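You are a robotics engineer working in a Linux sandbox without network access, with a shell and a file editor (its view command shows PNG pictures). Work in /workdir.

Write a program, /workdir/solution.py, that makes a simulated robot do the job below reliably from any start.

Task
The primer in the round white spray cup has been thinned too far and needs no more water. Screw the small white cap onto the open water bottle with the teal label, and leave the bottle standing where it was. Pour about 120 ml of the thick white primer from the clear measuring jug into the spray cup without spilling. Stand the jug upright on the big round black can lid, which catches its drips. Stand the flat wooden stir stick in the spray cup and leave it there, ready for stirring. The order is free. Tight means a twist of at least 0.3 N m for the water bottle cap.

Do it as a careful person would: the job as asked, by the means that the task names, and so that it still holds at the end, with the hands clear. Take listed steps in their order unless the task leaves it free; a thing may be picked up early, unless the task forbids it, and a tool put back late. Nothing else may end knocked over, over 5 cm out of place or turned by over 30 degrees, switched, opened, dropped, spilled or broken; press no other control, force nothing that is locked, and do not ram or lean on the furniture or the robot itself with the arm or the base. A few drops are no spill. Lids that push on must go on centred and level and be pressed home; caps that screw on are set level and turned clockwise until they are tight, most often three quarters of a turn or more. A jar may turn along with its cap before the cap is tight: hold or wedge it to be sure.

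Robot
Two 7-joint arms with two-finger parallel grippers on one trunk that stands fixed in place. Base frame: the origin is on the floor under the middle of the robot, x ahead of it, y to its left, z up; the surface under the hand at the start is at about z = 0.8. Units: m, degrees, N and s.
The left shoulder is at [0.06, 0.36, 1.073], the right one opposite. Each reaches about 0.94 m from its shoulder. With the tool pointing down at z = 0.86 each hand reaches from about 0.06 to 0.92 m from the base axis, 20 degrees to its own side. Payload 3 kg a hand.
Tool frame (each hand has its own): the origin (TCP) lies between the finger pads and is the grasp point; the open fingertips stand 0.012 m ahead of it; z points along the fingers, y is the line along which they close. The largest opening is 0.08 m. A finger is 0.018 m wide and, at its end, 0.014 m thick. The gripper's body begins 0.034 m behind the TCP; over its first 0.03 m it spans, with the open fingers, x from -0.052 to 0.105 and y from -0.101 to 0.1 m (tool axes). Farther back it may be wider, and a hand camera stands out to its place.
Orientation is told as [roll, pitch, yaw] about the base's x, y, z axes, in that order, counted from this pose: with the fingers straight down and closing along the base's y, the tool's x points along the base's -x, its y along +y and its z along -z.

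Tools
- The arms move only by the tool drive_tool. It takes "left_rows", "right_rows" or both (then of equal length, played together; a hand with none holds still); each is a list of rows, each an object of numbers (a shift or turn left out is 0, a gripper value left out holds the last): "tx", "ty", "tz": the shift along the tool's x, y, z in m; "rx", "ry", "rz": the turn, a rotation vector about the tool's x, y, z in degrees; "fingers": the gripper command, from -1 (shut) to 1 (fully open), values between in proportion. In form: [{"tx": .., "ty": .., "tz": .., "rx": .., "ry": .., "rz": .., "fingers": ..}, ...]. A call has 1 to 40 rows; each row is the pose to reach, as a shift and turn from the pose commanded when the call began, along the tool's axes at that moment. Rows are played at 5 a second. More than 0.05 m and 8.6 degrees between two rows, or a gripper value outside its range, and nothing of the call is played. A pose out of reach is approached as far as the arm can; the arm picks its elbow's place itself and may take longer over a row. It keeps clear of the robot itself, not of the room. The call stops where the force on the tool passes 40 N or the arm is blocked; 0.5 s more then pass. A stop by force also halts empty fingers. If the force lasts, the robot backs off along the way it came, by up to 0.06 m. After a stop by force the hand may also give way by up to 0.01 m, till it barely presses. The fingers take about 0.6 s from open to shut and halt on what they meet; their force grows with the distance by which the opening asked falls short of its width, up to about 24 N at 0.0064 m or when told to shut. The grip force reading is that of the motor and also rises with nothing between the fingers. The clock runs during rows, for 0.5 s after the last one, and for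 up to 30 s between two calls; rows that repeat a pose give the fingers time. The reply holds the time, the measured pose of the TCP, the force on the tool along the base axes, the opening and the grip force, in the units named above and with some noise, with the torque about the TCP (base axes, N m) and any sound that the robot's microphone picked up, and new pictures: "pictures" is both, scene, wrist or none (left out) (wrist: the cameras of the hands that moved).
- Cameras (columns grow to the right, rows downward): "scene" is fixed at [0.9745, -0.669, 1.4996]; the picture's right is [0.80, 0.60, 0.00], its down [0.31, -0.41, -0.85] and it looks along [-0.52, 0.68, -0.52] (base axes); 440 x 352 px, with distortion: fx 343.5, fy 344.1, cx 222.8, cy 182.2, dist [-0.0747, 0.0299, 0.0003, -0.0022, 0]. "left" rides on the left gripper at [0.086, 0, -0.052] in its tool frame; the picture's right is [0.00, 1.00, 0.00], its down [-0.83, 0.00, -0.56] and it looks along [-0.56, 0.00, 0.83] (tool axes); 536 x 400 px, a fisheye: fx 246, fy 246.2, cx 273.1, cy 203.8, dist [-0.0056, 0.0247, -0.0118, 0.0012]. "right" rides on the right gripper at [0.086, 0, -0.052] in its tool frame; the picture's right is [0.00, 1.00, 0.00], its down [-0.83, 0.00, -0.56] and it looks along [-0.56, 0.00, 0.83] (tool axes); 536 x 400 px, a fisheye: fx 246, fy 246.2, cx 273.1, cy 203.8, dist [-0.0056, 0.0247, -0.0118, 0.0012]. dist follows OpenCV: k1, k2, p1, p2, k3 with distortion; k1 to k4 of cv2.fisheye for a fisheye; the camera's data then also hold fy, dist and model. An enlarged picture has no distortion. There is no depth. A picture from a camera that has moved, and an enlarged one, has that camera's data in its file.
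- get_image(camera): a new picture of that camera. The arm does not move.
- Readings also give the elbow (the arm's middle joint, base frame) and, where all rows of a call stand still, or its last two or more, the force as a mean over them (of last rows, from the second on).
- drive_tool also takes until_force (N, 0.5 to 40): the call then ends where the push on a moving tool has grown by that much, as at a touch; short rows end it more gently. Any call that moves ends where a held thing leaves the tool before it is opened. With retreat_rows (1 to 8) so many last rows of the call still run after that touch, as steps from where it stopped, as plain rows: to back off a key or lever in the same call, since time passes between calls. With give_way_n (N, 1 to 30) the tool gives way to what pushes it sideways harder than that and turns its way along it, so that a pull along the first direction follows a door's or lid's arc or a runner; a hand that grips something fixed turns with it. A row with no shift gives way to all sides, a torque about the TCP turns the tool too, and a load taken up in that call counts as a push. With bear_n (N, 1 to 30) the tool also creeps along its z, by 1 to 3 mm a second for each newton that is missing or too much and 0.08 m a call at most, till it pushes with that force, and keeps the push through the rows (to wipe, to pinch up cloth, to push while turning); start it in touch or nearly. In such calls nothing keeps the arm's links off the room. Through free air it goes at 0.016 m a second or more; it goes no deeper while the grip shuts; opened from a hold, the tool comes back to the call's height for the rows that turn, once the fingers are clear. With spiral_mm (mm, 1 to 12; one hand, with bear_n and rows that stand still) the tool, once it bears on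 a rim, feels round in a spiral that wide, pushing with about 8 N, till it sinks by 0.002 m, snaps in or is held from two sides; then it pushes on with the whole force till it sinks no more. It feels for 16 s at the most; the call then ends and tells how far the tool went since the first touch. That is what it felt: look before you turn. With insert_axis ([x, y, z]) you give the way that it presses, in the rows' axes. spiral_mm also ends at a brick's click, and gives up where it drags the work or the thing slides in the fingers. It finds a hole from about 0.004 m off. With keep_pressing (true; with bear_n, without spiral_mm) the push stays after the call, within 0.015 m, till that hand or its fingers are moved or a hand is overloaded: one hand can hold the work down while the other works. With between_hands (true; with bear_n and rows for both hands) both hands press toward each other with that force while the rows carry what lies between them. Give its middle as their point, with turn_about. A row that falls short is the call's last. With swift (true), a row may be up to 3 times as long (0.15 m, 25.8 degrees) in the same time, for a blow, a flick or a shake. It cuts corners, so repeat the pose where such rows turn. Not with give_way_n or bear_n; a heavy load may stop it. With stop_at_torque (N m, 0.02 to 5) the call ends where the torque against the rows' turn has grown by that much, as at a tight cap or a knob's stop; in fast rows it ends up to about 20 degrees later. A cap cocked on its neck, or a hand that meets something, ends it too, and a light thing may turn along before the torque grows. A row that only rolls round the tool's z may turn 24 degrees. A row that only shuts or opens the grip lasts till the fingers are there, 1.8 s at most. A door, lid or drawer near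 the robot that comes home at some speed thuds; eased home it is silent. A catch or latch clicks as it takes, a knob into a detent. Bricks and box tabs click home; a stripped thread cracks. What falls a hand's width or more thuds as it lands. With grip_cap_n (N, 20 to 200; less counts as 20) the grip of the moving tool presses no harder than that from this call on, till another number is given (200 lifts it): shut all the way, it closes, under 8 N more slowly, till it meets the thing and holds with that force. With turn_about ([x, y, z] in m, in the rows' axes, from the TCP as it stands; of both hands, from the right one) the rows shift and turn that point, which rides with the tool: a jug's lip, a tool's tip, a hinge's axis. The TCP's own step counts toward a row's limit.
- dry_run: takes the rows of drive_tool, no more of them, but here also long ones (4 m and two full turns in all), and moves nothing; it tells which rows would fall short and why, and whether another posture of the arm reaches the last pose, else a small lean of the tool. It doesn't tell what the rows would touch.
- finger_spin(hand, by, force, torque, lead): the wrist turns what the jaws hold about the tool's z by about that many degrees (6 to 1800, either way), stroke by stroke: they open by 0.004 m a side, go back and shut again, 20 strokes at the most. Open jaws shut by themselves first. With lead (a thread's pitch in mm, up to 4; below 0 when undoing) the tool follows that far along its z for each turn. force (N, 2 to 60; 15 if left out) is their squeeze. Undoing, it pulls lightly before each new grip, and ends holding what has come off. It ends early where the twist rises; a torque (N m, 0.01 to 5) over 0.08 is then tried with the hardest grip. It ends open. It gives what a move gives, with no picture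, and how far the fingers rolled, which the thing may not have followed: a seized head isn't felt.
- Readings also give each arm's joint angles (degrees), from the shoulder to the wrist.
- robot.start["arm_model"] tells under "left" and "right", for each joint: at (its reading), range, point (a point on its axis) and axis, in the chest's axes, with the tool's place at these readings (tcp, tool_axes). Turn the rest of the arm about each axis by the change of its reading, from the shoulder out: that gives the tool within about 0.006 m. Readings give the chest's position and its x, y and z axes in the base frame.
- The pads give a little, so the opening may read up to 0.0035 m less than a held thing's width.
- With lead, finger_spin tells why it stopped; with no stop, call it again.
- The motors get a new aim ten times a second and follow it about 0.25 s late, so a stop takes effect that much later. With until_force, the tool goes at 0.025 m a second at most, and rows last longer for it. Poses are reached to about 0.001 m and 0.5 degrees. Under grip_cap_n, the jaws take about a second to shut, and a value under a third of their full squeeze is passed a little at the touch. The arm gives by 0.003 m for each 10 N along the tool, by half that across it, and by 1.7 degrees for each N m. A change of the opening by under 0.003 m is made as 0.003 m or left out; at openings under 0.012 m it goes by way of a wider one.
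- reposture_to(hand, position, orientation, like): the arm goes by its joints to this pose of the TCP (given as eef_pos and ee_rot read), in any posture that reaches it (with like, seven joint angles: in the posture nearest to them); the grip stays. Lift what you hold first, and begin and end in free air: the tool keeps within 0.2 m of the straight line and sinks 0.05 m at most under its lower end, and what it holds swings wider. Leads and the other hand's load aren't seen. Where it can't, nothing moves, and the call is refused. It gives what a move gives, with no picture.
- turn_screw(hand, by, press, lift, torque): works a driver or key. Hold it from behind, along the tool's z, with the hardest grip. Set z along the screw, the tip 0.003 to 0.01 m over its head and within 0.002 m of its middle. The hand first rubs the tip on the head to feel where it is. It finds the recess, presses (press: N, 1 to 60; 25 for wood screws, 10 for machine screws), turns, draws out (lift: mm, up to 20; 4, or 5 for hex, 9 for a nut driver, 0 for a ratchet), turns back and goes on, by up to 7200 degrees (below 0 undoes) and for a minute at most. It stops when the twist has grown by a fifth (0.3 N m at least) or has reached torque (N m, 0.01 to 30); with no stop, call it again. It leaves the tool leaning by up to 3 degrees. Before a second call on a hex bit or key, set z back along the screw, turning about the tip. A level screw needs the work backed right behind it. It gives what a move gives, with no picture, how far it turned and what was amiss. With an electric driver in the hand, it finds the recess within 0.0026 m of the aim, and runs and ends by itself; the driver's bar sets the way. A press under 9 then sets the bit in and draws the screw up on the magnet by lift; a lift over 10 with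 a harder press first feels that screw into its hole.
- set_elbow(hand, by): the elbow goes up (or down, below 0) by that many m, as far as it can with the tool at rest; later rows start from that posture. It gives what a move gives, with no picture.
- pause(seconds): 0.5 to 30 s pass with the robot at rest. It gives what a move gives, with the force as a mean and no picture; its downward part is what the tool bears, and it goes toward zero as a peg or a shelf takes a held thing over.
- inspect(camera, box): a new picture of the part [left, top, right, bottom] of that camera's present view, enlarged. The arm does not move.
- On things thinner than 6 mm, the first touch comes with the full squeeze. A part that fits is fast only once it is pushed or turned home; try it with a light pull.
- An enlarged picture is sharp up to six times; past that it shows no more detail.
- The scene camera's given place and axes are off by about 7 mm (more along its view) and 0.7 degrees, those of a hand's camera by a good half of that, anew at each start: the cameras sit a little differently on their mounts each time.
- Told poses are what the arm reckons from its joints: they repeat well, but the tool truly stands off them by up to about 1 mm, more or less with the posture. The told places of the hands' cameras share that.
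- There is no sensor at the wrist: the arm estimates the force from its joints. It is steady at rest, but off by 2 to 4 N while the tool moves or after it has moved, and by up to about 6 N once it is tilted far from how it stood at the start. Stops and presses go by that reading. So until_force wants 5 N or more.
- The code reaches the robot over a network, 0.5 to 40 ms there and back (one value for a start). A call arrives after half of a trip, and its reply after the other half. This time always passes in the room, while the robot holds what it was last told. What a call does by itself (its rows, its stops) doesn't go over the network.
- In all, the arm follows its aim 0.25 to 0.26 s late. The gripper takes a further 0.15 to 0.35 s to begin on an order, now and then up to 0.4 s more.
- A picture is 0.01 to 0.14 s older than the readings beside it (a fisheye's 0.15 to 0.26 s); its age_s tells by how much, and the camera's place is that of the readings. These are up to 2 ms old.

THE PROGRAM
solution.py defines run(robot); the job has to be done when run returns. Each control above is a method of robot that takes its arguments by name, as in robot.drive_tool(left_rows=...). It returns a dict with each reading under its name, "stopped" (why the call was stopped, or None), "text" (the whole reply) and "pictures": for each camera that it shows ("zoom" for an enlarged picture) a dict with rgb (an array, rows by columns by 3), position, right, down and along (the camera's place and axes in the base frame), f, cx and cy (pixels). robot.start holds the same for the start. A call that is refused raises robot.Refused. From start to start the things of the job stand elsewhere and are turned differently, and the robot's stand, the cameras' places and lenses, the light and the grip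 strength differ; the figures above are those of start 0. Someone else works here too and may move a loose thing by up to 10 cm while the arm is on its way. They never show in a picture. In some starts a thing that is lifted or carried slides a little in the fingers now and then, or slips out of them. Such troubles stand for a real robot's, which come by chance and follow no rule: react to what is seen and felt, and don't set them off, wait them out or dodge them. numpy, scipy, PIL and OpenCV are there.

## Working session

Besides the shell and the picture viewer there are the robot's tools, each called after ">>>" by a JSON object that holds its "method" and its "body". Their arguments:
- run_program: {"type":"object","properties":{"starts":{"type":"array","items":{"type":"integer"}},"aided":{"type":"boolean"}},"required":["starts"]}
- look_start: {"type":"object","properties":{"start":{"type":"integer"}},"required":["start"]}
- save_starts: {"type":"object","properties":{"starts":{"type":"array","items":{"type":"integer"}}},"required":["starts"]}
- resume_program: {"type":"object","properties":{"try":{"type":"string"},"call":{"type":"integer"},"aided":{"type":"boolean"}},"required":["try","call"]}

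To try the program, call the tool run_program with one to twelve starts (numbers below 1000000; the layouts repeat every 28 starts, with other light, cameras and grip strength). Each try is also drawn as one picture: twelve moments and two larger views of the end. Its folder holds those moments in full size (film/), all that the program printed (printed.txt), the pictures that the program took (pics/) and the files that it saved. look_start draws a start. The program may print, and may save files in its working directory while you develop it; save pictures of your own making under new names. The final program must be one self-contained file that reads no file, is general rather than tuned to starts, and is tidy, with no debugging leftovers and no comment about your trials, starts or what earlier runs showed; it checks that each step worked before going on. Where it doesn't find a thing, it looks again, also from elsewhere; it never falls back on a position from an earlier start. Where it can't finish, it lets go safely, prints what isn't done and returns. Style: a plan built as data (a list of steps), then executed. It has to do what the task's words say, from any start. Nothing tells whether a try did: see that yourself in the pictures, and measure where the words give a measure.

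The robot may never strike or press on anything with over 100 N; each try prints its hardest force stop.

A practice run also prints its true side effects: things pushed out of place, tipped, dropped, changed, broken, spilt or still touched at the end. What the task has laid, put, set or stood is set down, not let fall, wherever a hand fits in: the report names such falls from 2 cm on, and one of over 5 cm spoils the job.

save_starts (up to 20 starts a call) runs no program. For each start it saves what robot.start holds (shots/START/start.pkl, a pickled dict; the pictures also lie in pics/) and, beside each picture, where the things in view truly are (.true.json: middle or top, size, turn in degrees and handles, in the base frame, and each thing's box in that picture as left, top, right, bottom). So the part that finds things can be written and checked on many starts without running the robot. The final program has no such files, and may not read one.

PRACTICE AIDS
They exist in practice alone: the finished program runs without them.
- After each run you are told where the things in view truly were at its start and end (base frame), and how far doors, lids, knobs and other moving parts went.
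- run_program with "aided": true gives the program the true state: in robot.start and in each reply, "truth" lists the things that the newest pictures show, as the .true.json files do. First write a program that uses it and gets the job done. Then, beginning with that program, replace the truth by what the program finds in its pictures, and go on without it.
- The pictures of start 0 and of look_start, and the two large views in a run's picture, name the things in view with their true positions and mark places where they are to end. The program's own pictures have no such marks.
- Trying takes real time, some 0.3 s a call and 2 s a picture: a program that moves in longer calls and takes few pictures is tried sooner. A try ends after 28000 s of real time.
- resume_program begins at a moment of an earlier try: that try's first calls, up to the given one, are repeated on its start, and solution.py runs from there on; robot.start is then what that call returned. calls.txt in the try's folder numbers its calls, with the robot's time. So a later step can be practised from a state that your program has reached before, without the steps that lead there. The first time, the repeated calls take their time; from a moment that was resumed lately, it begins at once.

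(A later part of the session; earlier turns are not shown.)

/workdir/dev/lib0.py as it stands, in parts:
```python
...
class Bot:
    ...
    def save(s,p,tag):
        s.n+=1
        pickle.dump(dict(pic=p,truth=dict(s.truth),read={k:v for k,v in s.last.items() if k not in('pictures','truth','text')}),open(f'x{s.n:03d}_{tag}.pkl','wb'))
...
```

```bash
cd /workdir && sed -n 1,420p solution.py
```

```text
"""Pours primer into the spray cup, stands the jug on the can lid, caps the water bottle and stands the stir stick.

The hands' cameras find everything on the bench. `make_plan` lists the steps, and `carry_out` looks and acts in
turn until each of them is seen to be done.
"""
import contextlib
import heapq
import itertools
import math
from collections import namedtuple

import cv2
import numpy as np
from scipy import ndimage, optimize
from scipy.spatial.transform import Rotation

# ----------------------------------------------------------------------------- geometry

X, Y, Z = np.eye(3)
DOWN = np.diag([-1.0, 1.0, -1.0])       # the tool's axes with the fingers straight down
BENCH = 0.80


class Trouble(Exception):
    """A step did not work out; the message says what was seen or felt."""


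def expect(condition, otherwise):
    if not condition:
        raise Trouble(otherwise)


def unit(v):
    v = np.asarray(v, float)
    return v / np.linalg.norm(v, axis=-1, keepdims=True)


def turn(axis, degrees):
    return Rotation.from_rotvec(unit(axis) * math.radians(degrees)).as_matrix()


def heading(degrees):
    """Level unit vectors for one or many azimuths."""
    a = np.radians(degrees)
    return np.stack([np.cos(a), np.sin(a), np.zeros_like(a)], -1)


def azimuth(v):
    return math.degrees(math.atan2(v[1], v[0]))


def wrap(degrees):
    return (degrees + 180.0) % 360.0 - 180.0


def at(place, z):
    return np.array([place[0], place[1], z], float)


def apart(a, b):
    """The level distance between two places."""
    return math.hypot(a[0] - b[0], a[1] - b[1])


class Pose:
    """A rigid frame: its origin p and its axes as the columns of R."""

    def __init__(self, p=(0, 0, 0), R=np.eye(3)):
        self.p, self.R = np.asarray(p, float), np.asarray(R, float)

    def __matmul__(self, other):
        if isinstance(other, Pose):
            return Pose(self.p + self.R @ other.p, self.R @ other.R)
        return np.asarray(other, float) @ self.R.T + self.p

    def __add__(self, shift):
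        return Pose(self.p + shift, self.R)

    def inverse(self):
        return Pose(-self.R.T @ self.p, self.R.T)

    def nudged(self, step):
        """This frame after a shift (m) and a turn (rad) along its own axes."""
        return self @ Pose(step[:3], Rotation.from_rotvec(step[3:]).as_matrix())

    def turn_to(self, other):
        """The rotation vector (degrees, own axes) that leads to the other frame."""
        return Rotation.from_matrix(self.R.T @ other.R).as_rotvec(degrees=True)

    def gap(self, other):
        """Distance (m) and angle (degrees) to the other frame."""
        return np.linalg.norm(other.p - self.p), np.linalg.norm(self.turn_to(other))

    def toward(self, other, share):
        part = Rotation.from_rotvec(self.turn_to(other) * share, degrees=True).as_matrix()
        return Pose(self.p + (other.p - self.p) * share, self.R @ part)


def tool_axes(yaw, lean=0.0):
    """Fingers down, leaning `lean` degrees toward the azimuth `yaw`, with the camera behind them."""
    return turn(Z, yaw) @ turn(Y, -lean) @ DOWN


# ----------------------------------------------------------------------------- pictures

class View:
    """A picture with its camera; `mount` corrects the told place of a hand's camera."""

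    def __init__(self, picture, tool, opening=0.08, mount=np.zeros(6)):
        self.rgb = np.asarray(picture["rgb"], np.float32)
        axes = np.column_stack([picture[k] for k in ("right", "down", "along")])
        self.told = Pose(picture["position"], Rotation.from_matrix(axes).as_matrix())
        self.pose = self.told.nudged(mount)
        self.focal = np.array([picture["f"], picture.get("fy", picture["f"])])
        self.centre = np.array([picture["cx"], picture["cy"]]) - 0.5      # counted from the first pixel's middle
        self.model, self.dist = picture.get("model"), picture.get("dist")
        self.tool, self.opening = tool, opening
        self.clear = self._within_lens()                       # 1 where nothing is in the way
        self._hide_hand()
        self.pale = blur(self.rgb[..., 1:].mean(-1), 0.8)      # green and blue set white off from wood best
        self._tones = {}

    def project(self, points):
        x, y, z = np.moveaxis((np.asarray(points, float) - self.pose.p) @ self.pose.R, -1, 0)
        if self.model == "fisheye":
            r = np.hypot(x, y) + 1e-12
            t = np.minimum(np.arctan2(r, z), 1.5)
            gain = t * np.polyval([*self.dist[3::-1], 1], t * t) / r
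        else:
            gain = 1 / np.maximum(z, 1e-4)
        return np.stack([x * gain, y * gain], -1) * self.focal + self.centre

    def _within_lens(self):
        height, width = self.rgb.shape[:2]
        clear = np.zeros((height, width), np.uint8)
        clear[2:-2, 2:-2] = 1
        if self.model == "fisheye":
            v, u = np.mgrid[:height, :width]
            clear[np.hypot(u - self.centre[0], v - self.centre[1]) > 0.485 * width] = 0
        return clear

    def _hide_hand(self):
        half = self.opening / 2
        boxes = [((-0.03, 0.022), (y, y + 0.02), (-0.06, -0.033)) for y in np.arange(-0.1, 0.09, 0.02)]
        for side in (-1, 1):
            boxes.append(((-0.011, 0.011), (side * (half - 0.002), side * (half + 0.016)), (-0.014, 0.014)))
            boxes.append(((-0.013, 0.013), (side * (half + 0.002), side * (half + 0.028)), (-0.034, -0.008)))
        for box in boxes:
            self.hide(self.tool @ np.array(list(itertools.product(*box))))

    def hide(self, points):
        """Leave out the part of the picture that a body with these points covers."""
        corners = np.clip(self.project(points), -9000, 9000).astype(np.int32)
        cv2.fillConvexPoly(self.clear, cv2.convexHull(corners), 0)

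    def read(self, image, pixels):
        """Values of an image of this view's size at these pixels; 0 outside."""
        flat = np.clip(pixels, -9, 9000).reshape(-1, 2).astype(np.float32)
        padded = np.zeros((-(-len(flat) // 1024) * 1024, 2), np.float32)
        padded[:len(flat)] = flat
        values = cv2.remap(image, padded.reshape(-1, 1024, 2), None, cv2.INTER_LINEAR)
        return values.reshape(len(padded), *image.shape[2:])[:len(flat)].reshape(pixels.shape[:-1] + image.shape[2:])

    def tones(self, reach):
        """Log colours, smoothed for comparing pixels that lie `reach` to each side of an edge."""
        if reach not in self._tones:
            self._tones[reach] = np.log(blur(self.rgb, 0.4 * reach) + 15)
        return self._tones[reach]

    def sample(self, points):
        """The colours at these points of the room, and whether the view shows them."""
        pixels = self.project(points)
        return self.read(self.rgb, pixels), self.read(self.clear, pixels) > 0


def grid(x_range, y_range, step, z=BENCH):
    x, y = np.meshgrid(np.arange(*x_range, step), np.arange(*y_range, step), indexing="ij")
    return np.stack([x, y, np.full_like(x, z)], -1)


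def around(place, reach):
    """The ranges of x and y within this reach of a place."""
    return [(middle - reach, middle + reach) for middle in place[:2]]


def blur(image, sigma):
    return cv2.GaussianBlur(np.asarray(image, np.float32), (0, 0), sigma)


def woodiness(rgb):
    return (rgb[..., 0] - rgb[..., 2]) / (rgb[..., 0] + 10)


def calibrate(views):
    """The correction of one camera's mount that makes the bench's grain agree in all its views."""
    step = 0.002
    points = grid((0.2, 0.9), (-0.75, 0.75), step)
    mount = np.zeros(6)
    prior = np.diag(1 / np.array([0.005] * 3 + [0.01] * 3) ** 2)
    for sigma in (3.0, 3.0, 2.0, 2.0, 1.2, 1.2, 1.0, 1.0):
        layers = []
        for view in views:
            view.pose = view.told.nudged(mount)
            rgb, seen = view.sample(points)
            ray = points - view.pose.p
            wood = seen & (woodiness(cv2.blur(rgb, (3, 3))) > 0.15) & (unit(ray)[..., 2] < -0.55)
            grey = np.log(rgb[..., 1] + rgb[..., 2] + 20)
            fine, broad = (blur(grey * wood, s) / (blur(wood, s) + 1e-6) for s in (sigma, 3 * sigma + 1))
            grain = fine - broad
            grain /= np.sqrt(blur(grain * grain * wood, 10) / (blur(wood, 10) + 1e-6)) + 0.005
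            gx, gy = np.gradient(grain, step)
            pull = np.stack([gx, gy, -(gx * ray[..., 0] + gy * ray[..., 1]) / ray[..., 2]], -1)
            slope = -np.concatenate([pull @ view.pose.R, np.cross(ray, pull) @ view.pose.R], -1)
            layers.append((grain, slope, blur(wood, 2 + sigma) > 0.97))
        normal, push, agreement = prior.copy(), -prior @ mount, []
        for (grain_a, slope_a, ok_a), (grain_b, slope_b, ok_b) in itertools.combinations(layers, 2):
            both = ok_a & ok_b
            error, slope = (grain_a - grain_b)[both], (slope_a - slope_b)[both]
            local = blur((grain_a - grain_b) ** 2 * both, 6)[both]
            weight = 0.05 / (0.1 + local + error ** 2)
            normal += (slope.T * weight) @ slope
            push -= slope.T @ (weight * error)
            agreement.append(error)
        mount = mount + np.linalg.solve(normal, push)
    for view in views:
        view.pose = view.told.nudged(mount)
    errors = np.abs(np.concatenate(agreement))
    return mount, len(errors) > 3000 and np.median(errors) < 0.5


# ----------------------------------------------------------------------------- finding things

# Round things as (radius, height) along their outside, from the foot up.
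PROFILES = {
    "cup": [(0.0677 - 4.8 * (h - 0.038) ** 2, h) for h in np.linspace(0.002, 0.104, 18)] + [(0.0388, 0.118)],
    "bottle": [(0.027, 0.0), (0.0305, 0.008), (0.031, 0.075), (0.031, 0.125), (0.0295, 0.14), (0.0255, 0.158),
               (0.0165, 0.184), (0.015, 0.202)],
    "jug": [(0.048, 0.003), (0.0512, 0.048)],        # the primer in it, which is all that stands out
    "used jug": [(0.048, 0.003), (0.0502, 0.031)],
    "can": [(0.083, 0.0), (0.084, 0.188)],
    "lid": [(0.084, 0.0), (0.084, 0.007)],
    "cap": [(0.015, 0.0), (0.015, 0.01)],
    "fitted cap": [(0.0153, 0.0), (0.0153, 0.01)],
}
CUP_MOUTH, CUP_FLOOR, CUP_TOP = 0.0322, BENCH + 0.007, BENCH + 0.121
BOTTLE_TOP, CAP_HEIGHT = BENCH + 0.199, 0.01
STICK_LENGTH = 0.305
RIM_REST = 0.029                                 # from the cup's axis to a stick that leans flat on its rim
# Half the stick's width along its length, from the painted paddle's tip to the grip's end.
STICK_WIDTHS = [(0.0, 0.014), (0.212, 0.014), (0.232, 0.0108), (0.252, 0.0108), (0.272, 0.014), (0.305, 0.014)]
JUG_TOP, SPOUT_TIP = 0.145, 0.072
WORK_AREA = ((0.12, 1.02), (-0.62, 0.6))


def silhouette(eye, feet, profile, count):
    """The outlines, seen from `eye`, of a round thing that stands at each of `feet`."""
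    r, z = np.transpose(profile)
    feet = np.asarray(feet, float)[..., None, :]
    sight = feet + z.mean() * Z - eye
    distance = np.linalg.norm(sight, axis=-1, keepdims=True)
    sight = sight / distance
    across = unit(np.cross(sight, Z) + 1e-9 * X)
    a = np.radians((np.arange(count) + 0.5) * 360 / count)[:, None]
    around = across * np.cos(a) + np.cross(sight, across) * np.sin(a)
    spread = 0.0
    for _ in range(3):
        normal = around - spread * sight
        level = np.hypot(normal[..., :1], normal[..., 1:2]) + 1e-9
        reach = level * r + normal[..., 2:] * (z - z.mean())
        spread = reach.max(-1, keepdims=True) / distance
    best = reach.argmax(-1)[..., None]
    return feet + normal / level * r[best] * (X + Y) + z[best] * Z


def circle(centre, radius, count=72):
    return np.asarray(centre, float)[..., None, :] + radius * heading(np.arange(count) * 360 / count)


def edge_steps(view, outline, reach, parts=1, closed=True):
    """Log colours just inside and just outside an outline, and the visible length (px) of each piece."""
    pixels = view.project(outline)
    edge = np.roll(pixels, -1, -2) - pixels
    sense = np.sign((pixels[..., 0] * edge[..., 1] - pixels[..., 1] * edge[..., 0]).sum(-1))
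    if not closed:
        pixels, edge = pixels[..., :-1, :], edge[..., :-1, :]
    length = np.linalg.norm(edge, axis=-1) + 1e-9
    out = np.stack([edge[..., 1], -edge[..., 0]], -1) * (sense[..., None] / length)[..., None]
    shares = (np.arange(parts) + 0.5) / parts
    middle = np.concatenate([pixels + s * edge for s in shares], -2)
    out, length = np.concatenate([out] * parts, -2), np.concatenate([length] * parts, -1)
    tones = view.tones(reach)
    seen = view.read(view.clear, middle) > 0
    return view.read(tones, middle - reach * out), view.read(tones, middle + reach * out), length * seen, length


def teal(tone):
    return (tone[..., 1] + tone[..., 2]) / 2 - tone[..., 0]


def whiter(inside, outside):
    neutral = np.exp(-(np.ptp(inside, axis=-1) / 0.45) ** 2)
    return np.tanh((inside - outside)[..., 1:].mean(-1) / 0.25) * neutral


def paler(inside, outside):
    return np.tanh((inside - outside)[..., 1:].mean(-1) / 0.25)


def white_on_wood(inside, outside):
    warm = np.clip((outside[..., 0] - outside[..., 2]) / 0.15, 0, 1)
    return whiter(inside, outside) * (0.7 + 0.3 * warm)       # the cloth's folds have many white spots


def darker(inside, outside):
    return np.tanh((outside - inside).mean(-1) / 0.7)


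def bluer(inside, outside):
    return np.tanh((teal(inside) - teal(outside)) / 0.3)


def greener(inside, outside):
    return darker(inside, outside) * (0.5 + 0.5 * np.tanh((inside[..., 1] - inside[..., 0]) / 0.15))


CUES = {"cup": whiter, "jug": whiter, "used jug": whiter, "cap": white_on_wood, "fitted cap": whiter,
        "lid": darker, "bottle": bluer, "can": greener}


def evidence(views, outline_in, cue, reach, parts=1):
    """How well (-1 to 1) an outline stands out, over the views that show it."""
    total = weight = 0.0
    for view in views:
        inside, outside, seen, length = edge_steps(view, outline_in(view), reach, parts)
        size = np.minimum(length.sum(-1) / parts / 100, 1.5) / length.sum(-1)
        total = total + (cue(inside, outside) * seen).sum(-1) * size
        weight = weight + seen.sum(-1) * size
    return total / (weight + 0.12 * len(views) ** 0.5)


def climb(score, start, steps, tolerance=0.03):
    """The parameters near `start` at which the score peaks, and the score there."""
    start, steps = np.asarray(start, float), np.asarray(steps, float)
    simplex = np.vstack([np.zeros(len(start)), np.eye(len(start))])
    best = optimize.minimize(lambda v: -score(start + v * steps), simplex[0], method="Nelder-Mead",
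                             options={"initial_simplex": simplex, "xatol": tolerance, "fatol": 1e-3})
    return start + best.x * steps, -best.fun


def peaks(scores, places, count, spacing):
    """The best few places that lie at least `spacing` apart."""
    scores, places, found = scores.ravel().copy(), places.reshape(-1, 3), []
    for _ in range(count):
        found.append(places[scores.argmax()])
        scores[np.linalg.norm(places - found[-1], axis=1) < spacing] = -np.inf
    return found


def spot(views, name, area=WORK_AREA, taken=()):
    """The foot of a round thing within an area and its evidence; `taken` lists (place, radius) to leave out."""
    profile, cue = PROFILES[name], CUES[name]
    small, parts = name == "cap", 3 if name in ("bottle", "can") else 1
    step = 0.005 if small else 0.01
    scale = max(1.0, min(v.focal[0] for v in views) / 250)

    def score(feet, count, reach, parts):
        return evidence(views, lambda v: silhouette(v.pose.p, feet, profile, count), cue, reach * scale, parts)

    feet = grid(*area, step)
    scores = score(feet, 6 if small else 12, 2.5 if small else 3.5, 1)
    for place, radius in taken:
        scores[np.hypot(*np.moveaxis((feet - place)[..., :2], -1, 0)) < radius] = -1
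    tries = [climb(lambda xy: score(at(xy, BENCH), 36, 2.0, parts), foot[:2], [step / 2] * 2, 0.1)
             for foot in peaks(scores, feet, 4, 0.03)]
    xy, strength = max(tries, key=lambda t: t[1])
    return Pose(at(xy, BENCH)), strength


def snap(views, outline_in, start, slack, spans=(8, 4, 2, 2), sign=1):
    """Fit an outline to the nearest edges that are brighter inside (darker with sign -1, either with 0).

    `outline_in(view, parameters)` gives its points; `slack` is how far each parameter may be off.
    Returns the parameters and the share of the visible outline that lies on such an edge.
    """
    fit, slack = np.array(start, float), np.asarray(slack, float)
    share = 0.0
    for span in spans:
        offsets = np.arange(-span - 1, span + 1.01, 0.5)
        slopes, misses, weights = [], [], []
        for view in views:
            pixels = view.project(outline_in(view, fit))
            along = np.roll(pixels, -1, 0) - np.roll(pixels, 1, 0)
            sense = np.sign(np.sum(pixels[:, 0] * along[:, 1] - pixels[:, 1] * along[:, 0]))
            out = sense * unit(np.stack([along[:, 1], -along[:, 0]], -1) + 1e-9)
            probes = pixels[:, None] + offsets[:, None] * out[:, None]
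            tone = view.read(view.pale, probes)
            fall = sign * (tone[:, :-2] - tone[:, 2:]) / (tone.mean(1, keepdims=True) + 15)
            if not sign:
                tone = view.read(view.tones(2), probes)
                fall = np.linalg.norm(tone[:, :-2] - tone[:, 2:], axis=-1) / 1.7
            rank = np.arange(len(pixels))
            best = 1 + (fall * np.exp(-0.5 * (offsets[1:-1] / span) ** 2))[:, 1:-1].argmax(1)
            before, peak, after = (fall[rank, best + k] for k in (-1, 0, 1))
            bend = np.minimum(before + after - 2 * peak, -1e-6)
            miss = offsets[1:-1][best] + 0.5 * np.clip(0.5 * (before - after) / bend, -1, 1)
            seen = view.read(view.clear, probes).all(1)
            moved = [view.project(outline_in(view, fit + 0.01 * step)) - pixels for step in np.diag(slack)]
            slopes.append(100 * np.einsum("pnk,nk->np", np.array(moved), out)[seen])
            misses.append(miss[seen])
            weights.append(np.clip(peak[seen] / 0.04 - 0.3, 0, 1))
        slope, miss, weight = (np.concatenate(part) for part in (slopes, misses, weights))
        if len(miss) < 12:
            return fit, 0.0
        step = np.zeros(len(fit))
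        for width in np.geomspace(span, max(0.15 * span, 0.5), 8):
            trust = weight / (1 + ((miss - slope @ step) / width) ** 2) ** 2
            step = np.linalg.solve((slope.T * trust) @ slope + np.eye(len(fit)),
                                   slope.T @ (trust * miss) - (fit - start) / slack)
        fit += step * slack
        share = np.mean((np.abs(miss - slope @ step) < 1.0) & (weight > 0.4))
```

>>> {"method": "run_program", "body": {"starts": [219,220,221,222,223,225,227,232,233,237,238,239]}}

```text
start 219: the program ran to its end; ended at 410 s after 174 calls; force stops 0; side effects: none; picture: runs/037_start219/film.png
truly, at the start (base frame, m): water bottle middle [0.49, -0.032, 0.899], turned 132.0 degrees; measuring jug middle [0.46, 0.149, 0.872], turned -87.0 degrees; spray cup middle [0.797, 0.135, 0.86], turned -150.0 degrees; primer can lid middle [0.48, 0.38, 0.804], turned -90.0 degrees; stir stick middle [0.37, 0.05, 0.802], turned -90.0 degrees; water bottle cap middle [0.47, -0.15, 0.805], turned -90.0 degrees
truly, at the end (base frame, m): water bottle middle [0.49, -0.033, 0.899], turned 123.0 degrees; measuring jug middle [0.487, 0.367, 0.881], turned -61.0 degrees; spray cup middle [0.802, 0.137, 0.86], turned -148.0 degrees; primer can lid middle [0.48, 0.38, 0.804], turned -90.0 degrees; stir stick middle [0.832, 0.143, 0.957], turned -165.0 degrees
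truly, parts that move: primer can bail turns from 127 (shut) to 0 (open) degrees: 127 at the start, 127 to 127 on the way, 127 at the end
the jug holds 371 ml, so 0 ml have been poured
the jug holds 254 ml, so 116 ml have been poured
the jug holds 256 ml, so 115 ml have been poured
stand the stir stick in the spray cup: the left hand ended 0.000 m and 0 degrees off its goal: stopped in row 5 (left hand): the held thing left the tool; the commanded pose is now the measured one
done: pour about 120 ml of primer into the spray cup
done: stand the jug on the can lid
done: screw the cap onto the water bottle
done: stand the stir stick in the spray cup

start 220: the program ran to its end; ended at 390 s after 165 calls; force stops 0; side effects: none; picture: runs/037_start220/film.png
truly, at the start (base frame, m): water bottle middle [0.338, -0.202, 0.899], turned 15.0 degrees; measuring jug middle [0.425, 0.104, 0.872], turned -66.0 degrees; spray cup middle [0.82, 0.089, 0.86], turned -149.0 degrees; primer can lid middle [0.43, 0.33, 0.804], turned -90.0 degrees; stir stick middle [0.264, -0.05, 0.802], turned -90.0 degrees; water bottle cap middle [0.42, -0.2, 0.805], turned -90.0 degrees; paint can key middle [0.834, 0.271, 0.803], turned -51.0 degrees
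truly, at the end (base frame, m): water bottle middle [0.339, -0.202, 0.899], turned 21.0 degrees; measuring jug middle [0.443, 0.324, 0.881], turned -37.0 degrees; spray cup middle [0.819, 0.081, 0.86], turned -151.0 degrees; primer can lid middle [0.43, 0.33, 0.804], turned -90.0 degrees; stir stick middle [0.852, 0.09, 0.956], turned -165.0 degrees; water bottle cap middle [0.339, -0.202, 0.997], turned 125.0 degrees
truly, parts that move: primer can bail turns from 127 (shut) to 0 (open) degrees: 127 at the start, 127 to 127 on the way, 127 at the end
the jug holds 371 ml, so 0 ml have been poured
the jug holds 240 ml, so 131 ml have been poured
the jug holds 241 ml, so 130 ml have been poured
done: pour about 120 ml of primer into the spray cup
done: stand the jug on the can lid
done: screw the cap onto the water bottle
done: stand the stir stick in the spray cup

start 221: the program ran to its end; ended at 361 s after 164 calls; force stops 0; side effects: none; picture: runs/037_start221/film.png
truly, at the start (base frame, m): water bottle middle [0.53, -0.219, 0.899], turned 71.0 degrees; measuring jug middle [0.56, 0.015, 0.872], turned -90.0 degrees; spray cup middle [0.832, -0.184, 0.86], turned 169.0 degrees; primer can lid middle [0.53, 0.23, 0.804], turned -90.0 degrees; stir stick middle [0.376, -0.014, 0.802], turned 93.0 degrees; water bottle cap middle [0.52, -0.3, 0.805], turned -90.0 degrees
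truly, at the end (base frame, m): water bottle middle [0.531, -0.219, 0.899], turned 74.0 degrees; measuring jug middle [0.543, 0.223, 0.881], turned -29.0 degrees; spray cup middle [0.835, -0.185, 0.86], turned 168.0 degrees; primer can lid middle [0.53, 0.23, 0.804], turned -90.0 degrees; stir stick middle [0.866, -0.194, 0.957], turned 163.0 degrees; water bottle cap middle [0.531, -0.219, 0.997], turned 79.0 degrees
the jug holds 306 ml, so 0 ml have been poured
the jug holds 187 ml, so 119 ml have been poured
the jug holds 186 ml, so 120 ml have been poured
done: pour about 120 ml of primer into the spray cup
done: stand the jug on the can lid
done: screw the cap onto the water bottle
done: stand the stir stick in the spray cup

start 222: the program ran to its end; ended at 611 s after 268 calls; force stops 0; side effects: none; picture: runs/037_start222/film.png
truly, at the start (base frame, m): water bottle middle [0.426, -0.043, 0.899], turned 24.0 degrees; measuring jug middle [0.46, 0.115, 0.872], turned -90.0 degrees; spray cup middle [0.84, -0.143, 0.86], turned 94.0 degrees; primer can lid middle [0.43, 0.33, 0.804], turned -90.0 degrees; stir stick middle [0.31, -0.184, 0.802], turned -67.0 degrees; paint can key middle [0.834, 0.271, 0.803], turned -51.0 degrees; water bottle cap middle [0.42, -0.2, 0.805], turned -90.0 degrees
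truly, at the end (base frame, m): water bottle middle [0.425, -0.043, 0.899], turned 30.0 degrees; measuring jug middle [0.415, 0.344, 0.881], turned 142.0 degrees; spray cup middle [0.842, -0.146, 0.86], turned 93.0 degrees; primer can lid middle [0.43, 0.33, 0.804], turned -90.0 degrees; stir stick middle [0.869, -0.132, 0.957], turned -150.0 degrees
truly, parts that move: primer can bail turns from 127 (shut) to 0 (open) degrees: 127 at the start, 127 to 127 on the way, 127 at the end
the jug holds 320 ml, so 0 ml have been poured
pour about 120 ml of primer into the spray cup: the jug is not where it was
the jug holds 203 ml, so 118 ml have been poured
the jug holds 204 ml, so 116 ml have been poured
the jug holds 201 ml, so 119 ml have been poured
stand the stir stick in the spray cup: the stick is not where it was
stand the stir stick in the spray cup: the right hand ended 0.519 m and 144 degrees off its goal: stopped in row 6 (right hand): the held thing left the tool; the commanded pose is now the measured one
stand the stir stick in the spray cup: no hand finds a way to stand the stick
done: pour about 120 ml of primer into the spray cup
done: stand the jug on the can lid
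done: screw the cap onto the water bottle
done: stand the stir stick in the spray cup

start 223: the program ran to its end; ended at 417 s after 174 calls; force stops 0; side effects: none; picture: runs/037_start223/film.png
truly, at the start (base frame, m): water bottle middle [0.622, -0.174, 0.899], turned -127.0 degrees; measuring jug middle [0.579, 0.048, 0.872], turned 64.0 degrees; spray cup middle [0.829, 0.018, 0.86], turned -117.0 degrees; primer can lid middle [0.58, 0.28, 0.804], turned -90.0 degrees; stir stick middle [0.47, -0.05, 0.802], turned -90.0 degrees
truly, at the end (base frame, m): water bottle middle [0.623, -0.174, 0.899], turned -118.0 degrees; measuring jug middle [0.592, 0.292, 0.881], turned 25.0 degrees; spray cup middle [0.827, 0.016, 0.86], turned -118.0 degrees; primer can lid middle [0.58, 0.28, 0.804], turned -90.0 degrees; stir stick middle [0.859, 0.019, 0.957], turned -174.0 degrees
truly, parts that move: primer can bail turns from 127 (shut) to 0 (open) degrees: 127 at the start, 127 to 127 on the way, 127 at the end
the jug holds 342 ml, so 0 ml have been poured
the jug holds 222 ml, so 120 ml have been poured
the jug holds 222 ml, so 120 ml have been poured
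stand the stir stick in the spray cup: the left hand ended 0.377 m and 117 degrees off its goal: stopped in row 5 (left hand): the held thing left the tool; the commanded pose is now the measured one
done: pour about 120 ml of primer into the spray cup
done: stand the jug on the can lid
done: screw the cap onto the water bottle
done: stand the stir stick in the spray cup

start 225: the program ran to its end; ended at 347 s after 147 calls; force stops 0; side effects: none; picture: runs/037_start225/film.png
truly, at the start (base frame, m): water bottle middle [0.454, -0.36, 0.899], turned -35.0 degrees; measuring jug middle [0.494, -0.013, 0.872], turned -89.0 degrees; spray cup middle [0.673, -0.162, 0.86], turned 170.0 degrees; primer can lid middle [0.48, 0.28, 0.804], turned -90.0 degrees; stir stick middle [0.344, -0.098, 0.802], turned 108.0 degrees; water bottle cap middle [0.47, -0.25, 0.805], turned -90.0 degrees
truly, at the end (base frame, m): water bottle middle [0.454, -0.361, 0.899], turned -46.0 degrees; measuring jug middle [0.486, 0.295, 0.881], turned 44.0 degrees; spray cup middle [0.667, -0.169, 0.86], turned 167.0 degrees; primer can lid middle [0.48, 0.28, 0.804], turned -90.0 degrees; stir stick middle [0.677, -0.198, 0.957], turned 108.0 degrees; water bottle cap middle [0.454, -0.361, 0.997], turned -81.0 degrees
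truly, parts that move: primer can bail turns from 127 (shut) to 0 (open) degrees: 127 at the start, 127 to 127 on the way, 127 at the end
the jug holds 388 ml, so 0 ml have been poured
the jug holds 264 ml, so 123 ml have been poured
the jug holds 266 ml, so 122 ml have been poured
done: pour about 120 ml of primer into the spray cup
done: stand the jug on the can lid
done: screw the cap onto the water bottle
done: stand the stir stick in the spray cup

start 227: the program ran to its end; ended at 525 s after 225 calls; force stops 0; side effects: none; picture: runs/037_start227/film.png
truly, at the start (base frame, m): water bottle middle [0.564, -0.047, 0.899], turned 32.0 degrees; measuring jug middle [0.529, 0.119, 0.872], turned 63.0 degrees; spray cup middle [0.766, 0.215, 0.86], turned 98.0 degrees; primer can lid middle [0.53, 0.33, 0.804], turned -90.0 degrees; stir stick middle [0.402, -0.195, 0.802], turned 92.0 degrees; water bottle cap middle [0.52, -0.2, 0.805], turned -90.0 degrees
truly, at the end (base frame, m): water bottle middle [0.565, -0.048, 0.899], turned 26.0 degrees; measuring jug middle [0.538, 0.322, 0.881], turned -68.0 degrees; spray cup middle [0.759, 0.223, 0.86], turned 98.0 degrees; primer can lid middle [0.53, 0.33, 0.804], turned -90.0 degrees; stir stick middle [0.75, 0.251, 0.957], turned -72.0 degrees
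truly, parts that move: primer can bail turns from 127 (shut) to 0 (open) degrees: 127 at the start, 127 to 127 on the way, 127 at the end
the jug holds 365 ml, so 0 ml have been poured
the jug holds 243 ml, so 122 ml have been poured
the jug holds 244 ml, so 121 ml have been poured
stand the stir stick in the spray cup: the stick no longer shows where it was
stand the stir stick in the spray cup: the left hand ended 0.001 m and 0 degrees off its goal: stopped in row 5 (left hand): the held thing left the tool; the commanded pose is now the measured one
stand the stir stick in the spray cup: the left hand ended 0.001 m and 0 degrees off its goal: stopped in row 4 (left hand): the held thing left the tool; the commanded pose is now the measured one
done: pour about 120 ml of primer into the spray cup
done: stand the jug on the can lid
done: screw the cap onto the water bottle
done: stand the stir stick in the spray cup

start 232: the program ran to its end; ended at 405 s after 169 calls; force stops 0; side effects: none; picture: runs/037_start232/film.png
truly, at the start (base frame, m): water bottle middle [0.403, 0.022, 0.899], turned -32.0 degrees; measuring jug middle [0.338, 0.196, 0.872], turned -11.0 degrees; spray cup middle [0.623, -0.135, 0.86], turned -152.0 degrees; primer can lid middle [0.43, 0.38, 0.804], turned -90.0 degrees; stir stick middle [0.278, -0.052, 0.802], turned 84.0 degrees; water bottle cap middle [0.42, -0.15, 0.805], turned -90.0 degrees
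truly, at the end (base frame, m): water bottle middle [0.403, 0.022, 0.899], turned -20.0 degrees; measuring jug middle [0.443, 0.373, 0.881], turned -47.0 degrees; spray cup middle [0.624, -0.135, 0.86], turned -153.0 degrees; primer can lid middle [0.43, 0.38, 0.804], turned -90.0 degrees; stir stick middle [0.654, -0.139, 0.957], turned 174.0 degrees
truly, parts that move: primer can bail turns from 127 (shut) to 0 (open) degrees: 127 at the start, 127 to 127 on the way, 127 at the end
the jug holds 281 ml, so 0 ml have been poured
the jug holds 151 ml, so 130 ml have been poured
the jug holds 150 ml, so 132 ml have been poured
stand the stir stick in the spray cup: the stick no longer shows where it was
done: pour about 120 ml of primer into the spray cup
done: stand the jug on the can lid
done: screw the cap onto the water bottle
done: stand the stir stick in the spray cup

start 233: the program ran to its end; ended at 534 s after 232 calls; force stops 0; side effects: none; picture: runs/037_start233/film.png
truly, at the start (base frame, m): water bottle middle [0.387, -0.363, 0.899], turned -91.0 degrees; measuring jug middle [0.41, 0.065, 0.872], turned -90.0 degrees; spray cup middle [0.729, 0.004, 0.86], turned -80.0 degrees; primer can lid middle [0.38, 0.28, 0.804], turned -90.0 degrees; stir stick middle [0.254, -0.071, 0.802], turned -86.0 degrees
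truly, at the end (base frame, m): water bottle middle [0.386, -0.362, 0.899], turned -91.0 degrees; measuring jug middle [0.377, 0.267, 0.881], turned -84.0 degrees; spray cup middle [0.732, 0.004, 0.86], turned -81.0 degrees; primer can lid middle [0.38, 0.28, 0.804], turned -90.0 degrees; stir stick middle [0.721, -0.031, 0.93], turned 71.0 degrees; water bottle cap middle [0.386, -0.362, 0.997], turned -15.0 degrees
truly, parts that move: primer can bail turns from 127 (shut) to 0 (open) degrees: 127 at the start, 127 to 127 on the way, 127 at the end
the jug holds 320 ml, so 0 ml have been poured
the jug holds 198 ml, so 121 ml have been poured
the jug holds 198 ml, so 122 ml have been poured
stand the stir stick in the spray cup: the left hand ended 0.001 m and 0 degrees off its goal: stopped in row 5 (left hand): the held thing left the tool; the commanded pose is now the measured one
stand the stir stick in the spray cup: the left hand ended 0.310 m and 83 degrees off its goal: stopped in row 15 (left hand): the held thing left the tool; the commanded pose is now the measured one
stand the stir stick in the spray cup: the left hand ended 0.342 m and 108 degrees off its goal: stopped in row 4 (left hand): the held thing left the tool; the commanded pose is now the measured one
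done: pour about 120 ml of primer into the spray cup
done: stand the jug on the can lid
done: screw the cap onto the water bottle
done: stand the stir stick in the spray cup

start 237: the program ran to its end; ended at 348 s after 146 calls; force stops 0; side effects: none; picture: runs/037_start237/film.png
truly, at the start (base frame, m): water bottle middle [0.385, -0.052, 0.899], turned 130.0 degrees; measuring jug middle [0.386, 0.103, 0.872], turned -89.0 degrees; spray cup middle [0.815, 0.058, 0.86], turned 122.0 degrees; primer can lid middle [0.38, 0.33, 0.804], turned -90.0 degrees; stir stick middle [0.245, -0.087, 0.802], turned -76.0 degrees
truly, at the end (base frame, m): water bottle middle [0.384, -0.054, 0.899], turned 124.0 degrees; measuring jug middle [0.391, 0.322, 0.881], turned -68.0 degrees; spray cup middle [0.815, 0.057, 0.86], turned 121.0 degrees; primer can lid middle [0.38, 0.33, 0.804], turned -90.0 degrees; stir stick middle [0.832, 0.075, 0.957], turned -139.0 degrees
truly, parts that move: primer can bail turns from 127 (shut) to 0 (open) degrees: 127 at the start, 127 to 127 on the way, 127 at the end
the jug holds 303 ml, so 0 ml have been poured
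the jug holds 167 ml, so 136 ml have been poured
the jug holds 166 ml, so 137 ml have been poured
done: pour about 120 ml of primer into the spray cup
done: stand the jug on the can lid
done: screw the cap onto the water bottle
done: stand the stir stick in the spray cup

start 238: the program ran to its end; ended at 349 s after 147 calls; force stops 0; side effects: none; picture: runs/037_start238/film.png
truly, at the start (base frame, m): water bottle middle [0.484, -0.353, 0.899], turned 176.0 degrees; measuring jug middle [0.483, 0.04, 0.872], turned 82.0 degrees; spray cup middle [0.871, -0.028, 0.86], turned -115.0 degrees; primer can lid middle [0.48, 0.28, 0.804], turned -90.0 degrees; stir stick middle [0.361, -0.105, 0.802], turned 99.0 degrees; water bottle cap middle [0.47, -0.25, 0.805], turned -90.0 degrees
truly, at the end (base frame, m): water bottle middle [0.483, -0.353, 0.899], turned -174.0 degrees; measuring jug middle [0.493, 0.274, 0.881], turned -29.0 degrees; spray cup middle [0.872, -0.028, 0.86], turned -115.0 degrees; primer can lid middle [0.48, 0.28, 0.804], turned -90.0 degrees; stir stick middle [0.907, -0.029, 0.956], turned 178.0 degrees; water bottle cap middle [0.483, -0.353, 0.997], turned 101.0 degrees
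truly, parts that move: primer can bail turns from 127 (shut) to 0 (open) degrees: 127 at the start, 127 to 127 on the way, 127 at the end
the jug holds 302 ml, so 0 ml have been poured
the jug holds 180 ml, so 122 ml have been poured
the jug holds 177 ml, so 125 ml have been poured
done: pour about 120 ml of primer into the spray cup
done: stand the jug on the can lid
done: screw the cap onto the water bottle
done: stand the stir stick in the spray cup

start 239: the program ran to its end; ended at 467 s after 198 calls; force stops 0; side effects: none; picture: runs/037_start239/film.png
truly, at the start (base frame, m): water bottle middle [0.367, -0.234, 0.899], turned 145.0 degrees; measuring jug middle [0.47, -0.003, 0.872], turned -106.0 degrees; spray cup middle [0.752, -0.111, 0.86], turned 142.0 degrees; primer can lid middle [0.48, 0.33, 0.804], turned -90.0 degrees; stir stick middle [0.37, 0.0, 0.802], turned -90.0 degrees; water bottle cap middle [0.47, -0.2, 0.805], turned -90.0 degrees
truly, at the end (base frame, m): water bottle middle [0.365, -0.232, 0.899], turned 141.0 degrees; measuring jug middle [0.483, 0.348, 0.881], turned 51.0 degrees; spray cup middle [0.752, -0.112, 0.86], turned 144.0 degrees; primer can lid middle [0.48, 0.33, 0.804], turned -90.0 degrees; stir stick middle [0.784, -0.104, 0.956], turned -166.0 degrees; water bottle cap middle [0.365, -0.232, 0.997], turned 99.0 degrees
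truly, parts that move: primer can bail turns from 127 (shut) to 0 (open) degrees: 127 at the start, 127 to 127 on the way, 127 at the end
the jug holds 337 ml, so 0 ml have been poured
the jug holds 211 ml, so 127 ml have been poured
the jug holds 213 ml, so 124 ml have been poured
stand the stir stick in the spray cup: the left hand ended 0.445 m and 123 degrees off its goal: stopped in row 4 (left hand): the held thing left the tool; the commanded pose is now the measured one
done: pour about 120 ml of primer into the spray cup
done: stand the jug on the can lid
done: screw the cap onto the water bottle
done: stand the stir stick in the spray cup
```

```bash
cd /workdir && ls runs/037_start233 runs/037_start233/film && python - <<'E'
from PIL import Image, ImageDraw
import glob
ds=sorted(glob.glob('runs/037_start*'))
ims=[]
for d in ds:
    f=sorted(glob.glob(d+'/film/*'))[-1]
    im=Image.open(f).convert('RGB'); 
    im=im.resize((480,int(480*im.height/im.width)))
    ImageDraw.Draw(im).text((5,5),d[-3:],fill=(255,0,0)); ims.append(im)
w,h=ims[0].size
M=Image.new('RGB',(4*w,3*h))
for i,im in enumerate(ims): M.paste(im,((i%4)*w,(i//4)*h))
M.save('/tmp/end037.png')
E
```

```text
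runs/037_start233:
calls.txt
film
film.png
pics
printed.txt
solution.py

runs/037_start233/film:
00_0s.png
01_28s.png
02_58s.png
03_81s.png
04_119s.png
05_145s.png
06_188s.png
07_249s.png
08_310s.png
09_367s.png
10_455s.png
11_534s.png
```

View /tmp/end037.png

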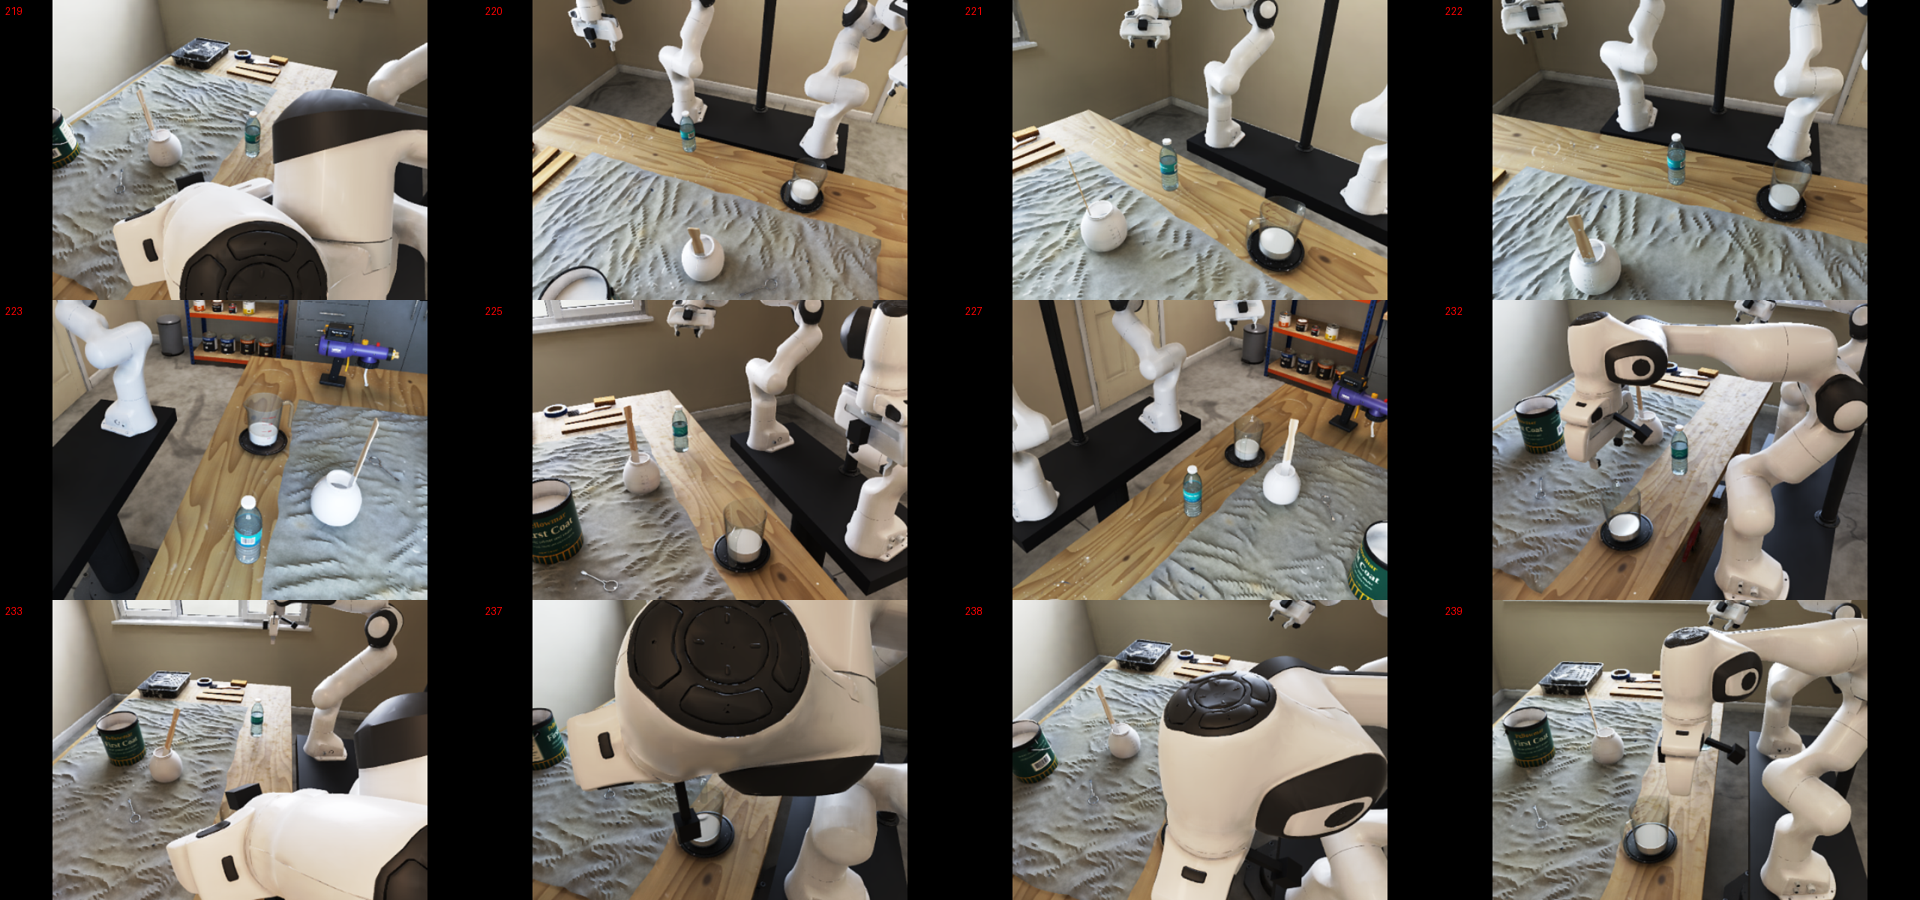

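```bash
cd /workdir && cat parts/80_stick.py
```

```text
# ----------------------------------------------------------------------------- standing the stick

PAST_RIM = 0.0048                                # gives a lean of 2 to 3 degrees; from 6 on, the tip slides on the floor
PINCH = 0.011 * Z                                # where the fingertips hold the stick's edges
STICK_HAND = hand_points(0.044)


def stick_in_cup(cup, way, side, grip):
    """The tool's poses with the stick on the cup's floor: in the middle, and pushed against the rim.

    The fingers point along the azimuth `way`; `side` is 1 for the far rim and -1 for the near one.
    The stick is held a little past upright, so that it is the rim that tips it to its lean.
    """
    pinch = grip @ PINCH
    middle = Pose(at(cup.p, CUP_FLOOR + pinch[0]), turn(Z, way) @ turn(Y, -90 - side)) @ Pose(-pinch) @ grip
    return middle, middle + side * (RIM_REST + PAST_RIM) * heading(way)


class Stick:
    """Takes the stick by its edges, turns it upright and stands it on the cup's floor, paddle down."""

    def __init__(self, bench):
        self.bench, self.rig = bench, bench.rig
        self.hand = self.grip = self.way = self.side = None
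        self.empty_cup, self.standing = None, False

    def is_standing(self):
        return self.standing

    def watch_cup(self, cup):
        self.bench.park(*SIDES)
        return self.bench.watch(nearest_hand(cup.p), cup.p + 0.17 * Z)

    def examine_stick(self):
        """See whether the stick stands in the cup; if not, find exactly where it lies."""
        bench = self.bench
        if "stood stick" in bench.things:
            cup = bench.things["stood stick"]
            self.standing = spot_stood_stick(self.empty_cup, self.watch_cup(cup), cup) > 0.3
            if self.standing:
                return
        bench.need("stick")
        stick = bench.things["stick"]
        middle = stick @ (STICK_LENGTH / 2 * X)
        hand = nearest_hand(middle)
        bench.park(OTHER[hand])
        bench.hover(hand, middle, 1.14, -28)
        found, share = fit_stick([self.rig.zoom(hand, middle, 0.17)], stick)
        expect(share > 0.6, "the stick is not where it was")
        bench.things["stick"] = found
        bench.things.pop("stood stick", None)

    def way_over_cup(self, hand, start, grip, middle):
        load = np.concatenate([OPEN_HAND, grip.inverse() @ STICK_OUTLINE])
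        return self.bench.way_to(hand, middle + 0.14 * Z, load, start)

    def grips(self, *places):
        """The ways to pinch the lying stick at these distances from its tip, each with its cost and hand."""
        things = self.bench.things
        for hand, along, yaw in itertools.product(SIDES, places, (180, 0)):
            grip = Pose((along, 0, FINGERTIP), tool_axes(yaw))
            gap = clearance(things, things["stick"] @ grip @ STICK_HAND, ["stick"])
            yield strain(hand, things["stick"] @ grip) + crowding(gap, 0.004, 0.025), hand, grip

    def plan(self):
        bench = self.bench
        bench.examine_cup()
        bench.need("stick")
        stick, cup, options = bench.things["stick"], bench.things["cup"], []
        self.empty_cup = self.watch_cup(cup)
        for cost, hand, grip in self.grips(0.205, 0.242, 0.285):
            for way, side in itertools.product(azimuth(cup.p - shoulder(hand)) + np.arange(-90, 91, 15), (1, -1)):
                middle, tool = stick_in_cup(cup, way, side, grip)
                total = cost + 5 * (grip.p[0] - 0.205) + strain(hand, middle, tool, middle + 0.22 * Z) + 0.2 * (side < 0)
                if total < math.inf:
                    gap = min(clearance(bench.things, pose @ STICK_HAND) for pose in (middle, tool, tool @ Pose(-0.06 * Z)))
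                    options.append((total + crowding(gap, 0.012, 0.03), hand, grip, way, side))

        def way_of(hand, grip, way, side):
            middle, tool = stick_in_cup(cup, way, side, grip)
            return bench.way_to(hand, stick @ grip) + self.way_over_cup(hand, stick @ grip, grip, middle) + [middle, tool]

        try:
            self.hand, self.grip, self.way, self.side = bench.choose(options, way_of, "stand the stick")
        except Trouble:
            self.shift_stick()
            raise

    def shift_stick(self):
        """Take the stick by any part that is free, and lay it where its grip end has more room."""
        bench, stick = self.bench, self.bench.things["stick"]
        options = [(cost - 8 * grip.p[0], hand, grip) for cost, hand, grip in self.grips(*np.linspace(0.02, 0.2, 10))]
        self.hand, self.grip = bench.choose(options, lambda hand, grip: bench.way_to(hand, stick @ grip), "the stick")
        self.take_stick()
        bench.put_down(self.hand, lambda shift: 2 * bench.hemmed_in(stick @ (0.22 * X) + shift))

    def take_stick(self):
        bench, rig, hand = self.bench, self.rig, self.hand
        grasp = bench.things["stick"] @ self.grip
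        rig.move(hand, bench.way_to(hand, grasp + 0.03 * Z), opening=0.044)
        bench.confirm("stick", rig.look(hand))
        bench.take(hand, "stick", grasp, (0.018, 0.031), STICK_OUTLINE)

    def stand_stick(self):
        bench, rig, hand = self.bench, self.rig, self.hand
        cup = bench.things["cup"]
        middle, _ = stick_in_cup(cup, self.way, self.side, self.grip)
        rig.move(hand, self.way_over_cup(hand, rig.tool(hand), self.grip, middle), pace=0.8)
        bench.confirm("cup", bench.watch(OTHER[hand], cup.p + 0.06 * Z))
        seen, share = fit_held_stick(rig.look(hand), self.grip.inverse())
        middle, tool = stick_in_cup(cup, self.way, self.side, seen.inverse() if share > 0.5 else self.grip)
        rig.move(hand, [middle + 0.135 * Z, middle + 0.014 * Z], pace=0.3, until_force=8)
        rig.move(hand, [tool + 0.01 * Z], pace=0.1)
        expect(bench.carries(hand), "the stick has slipped out of the fingers")
        bench.lower(hand, tool, 0.012)
        bench.release(hand)
        bench.things["stood stick"] = cup
```

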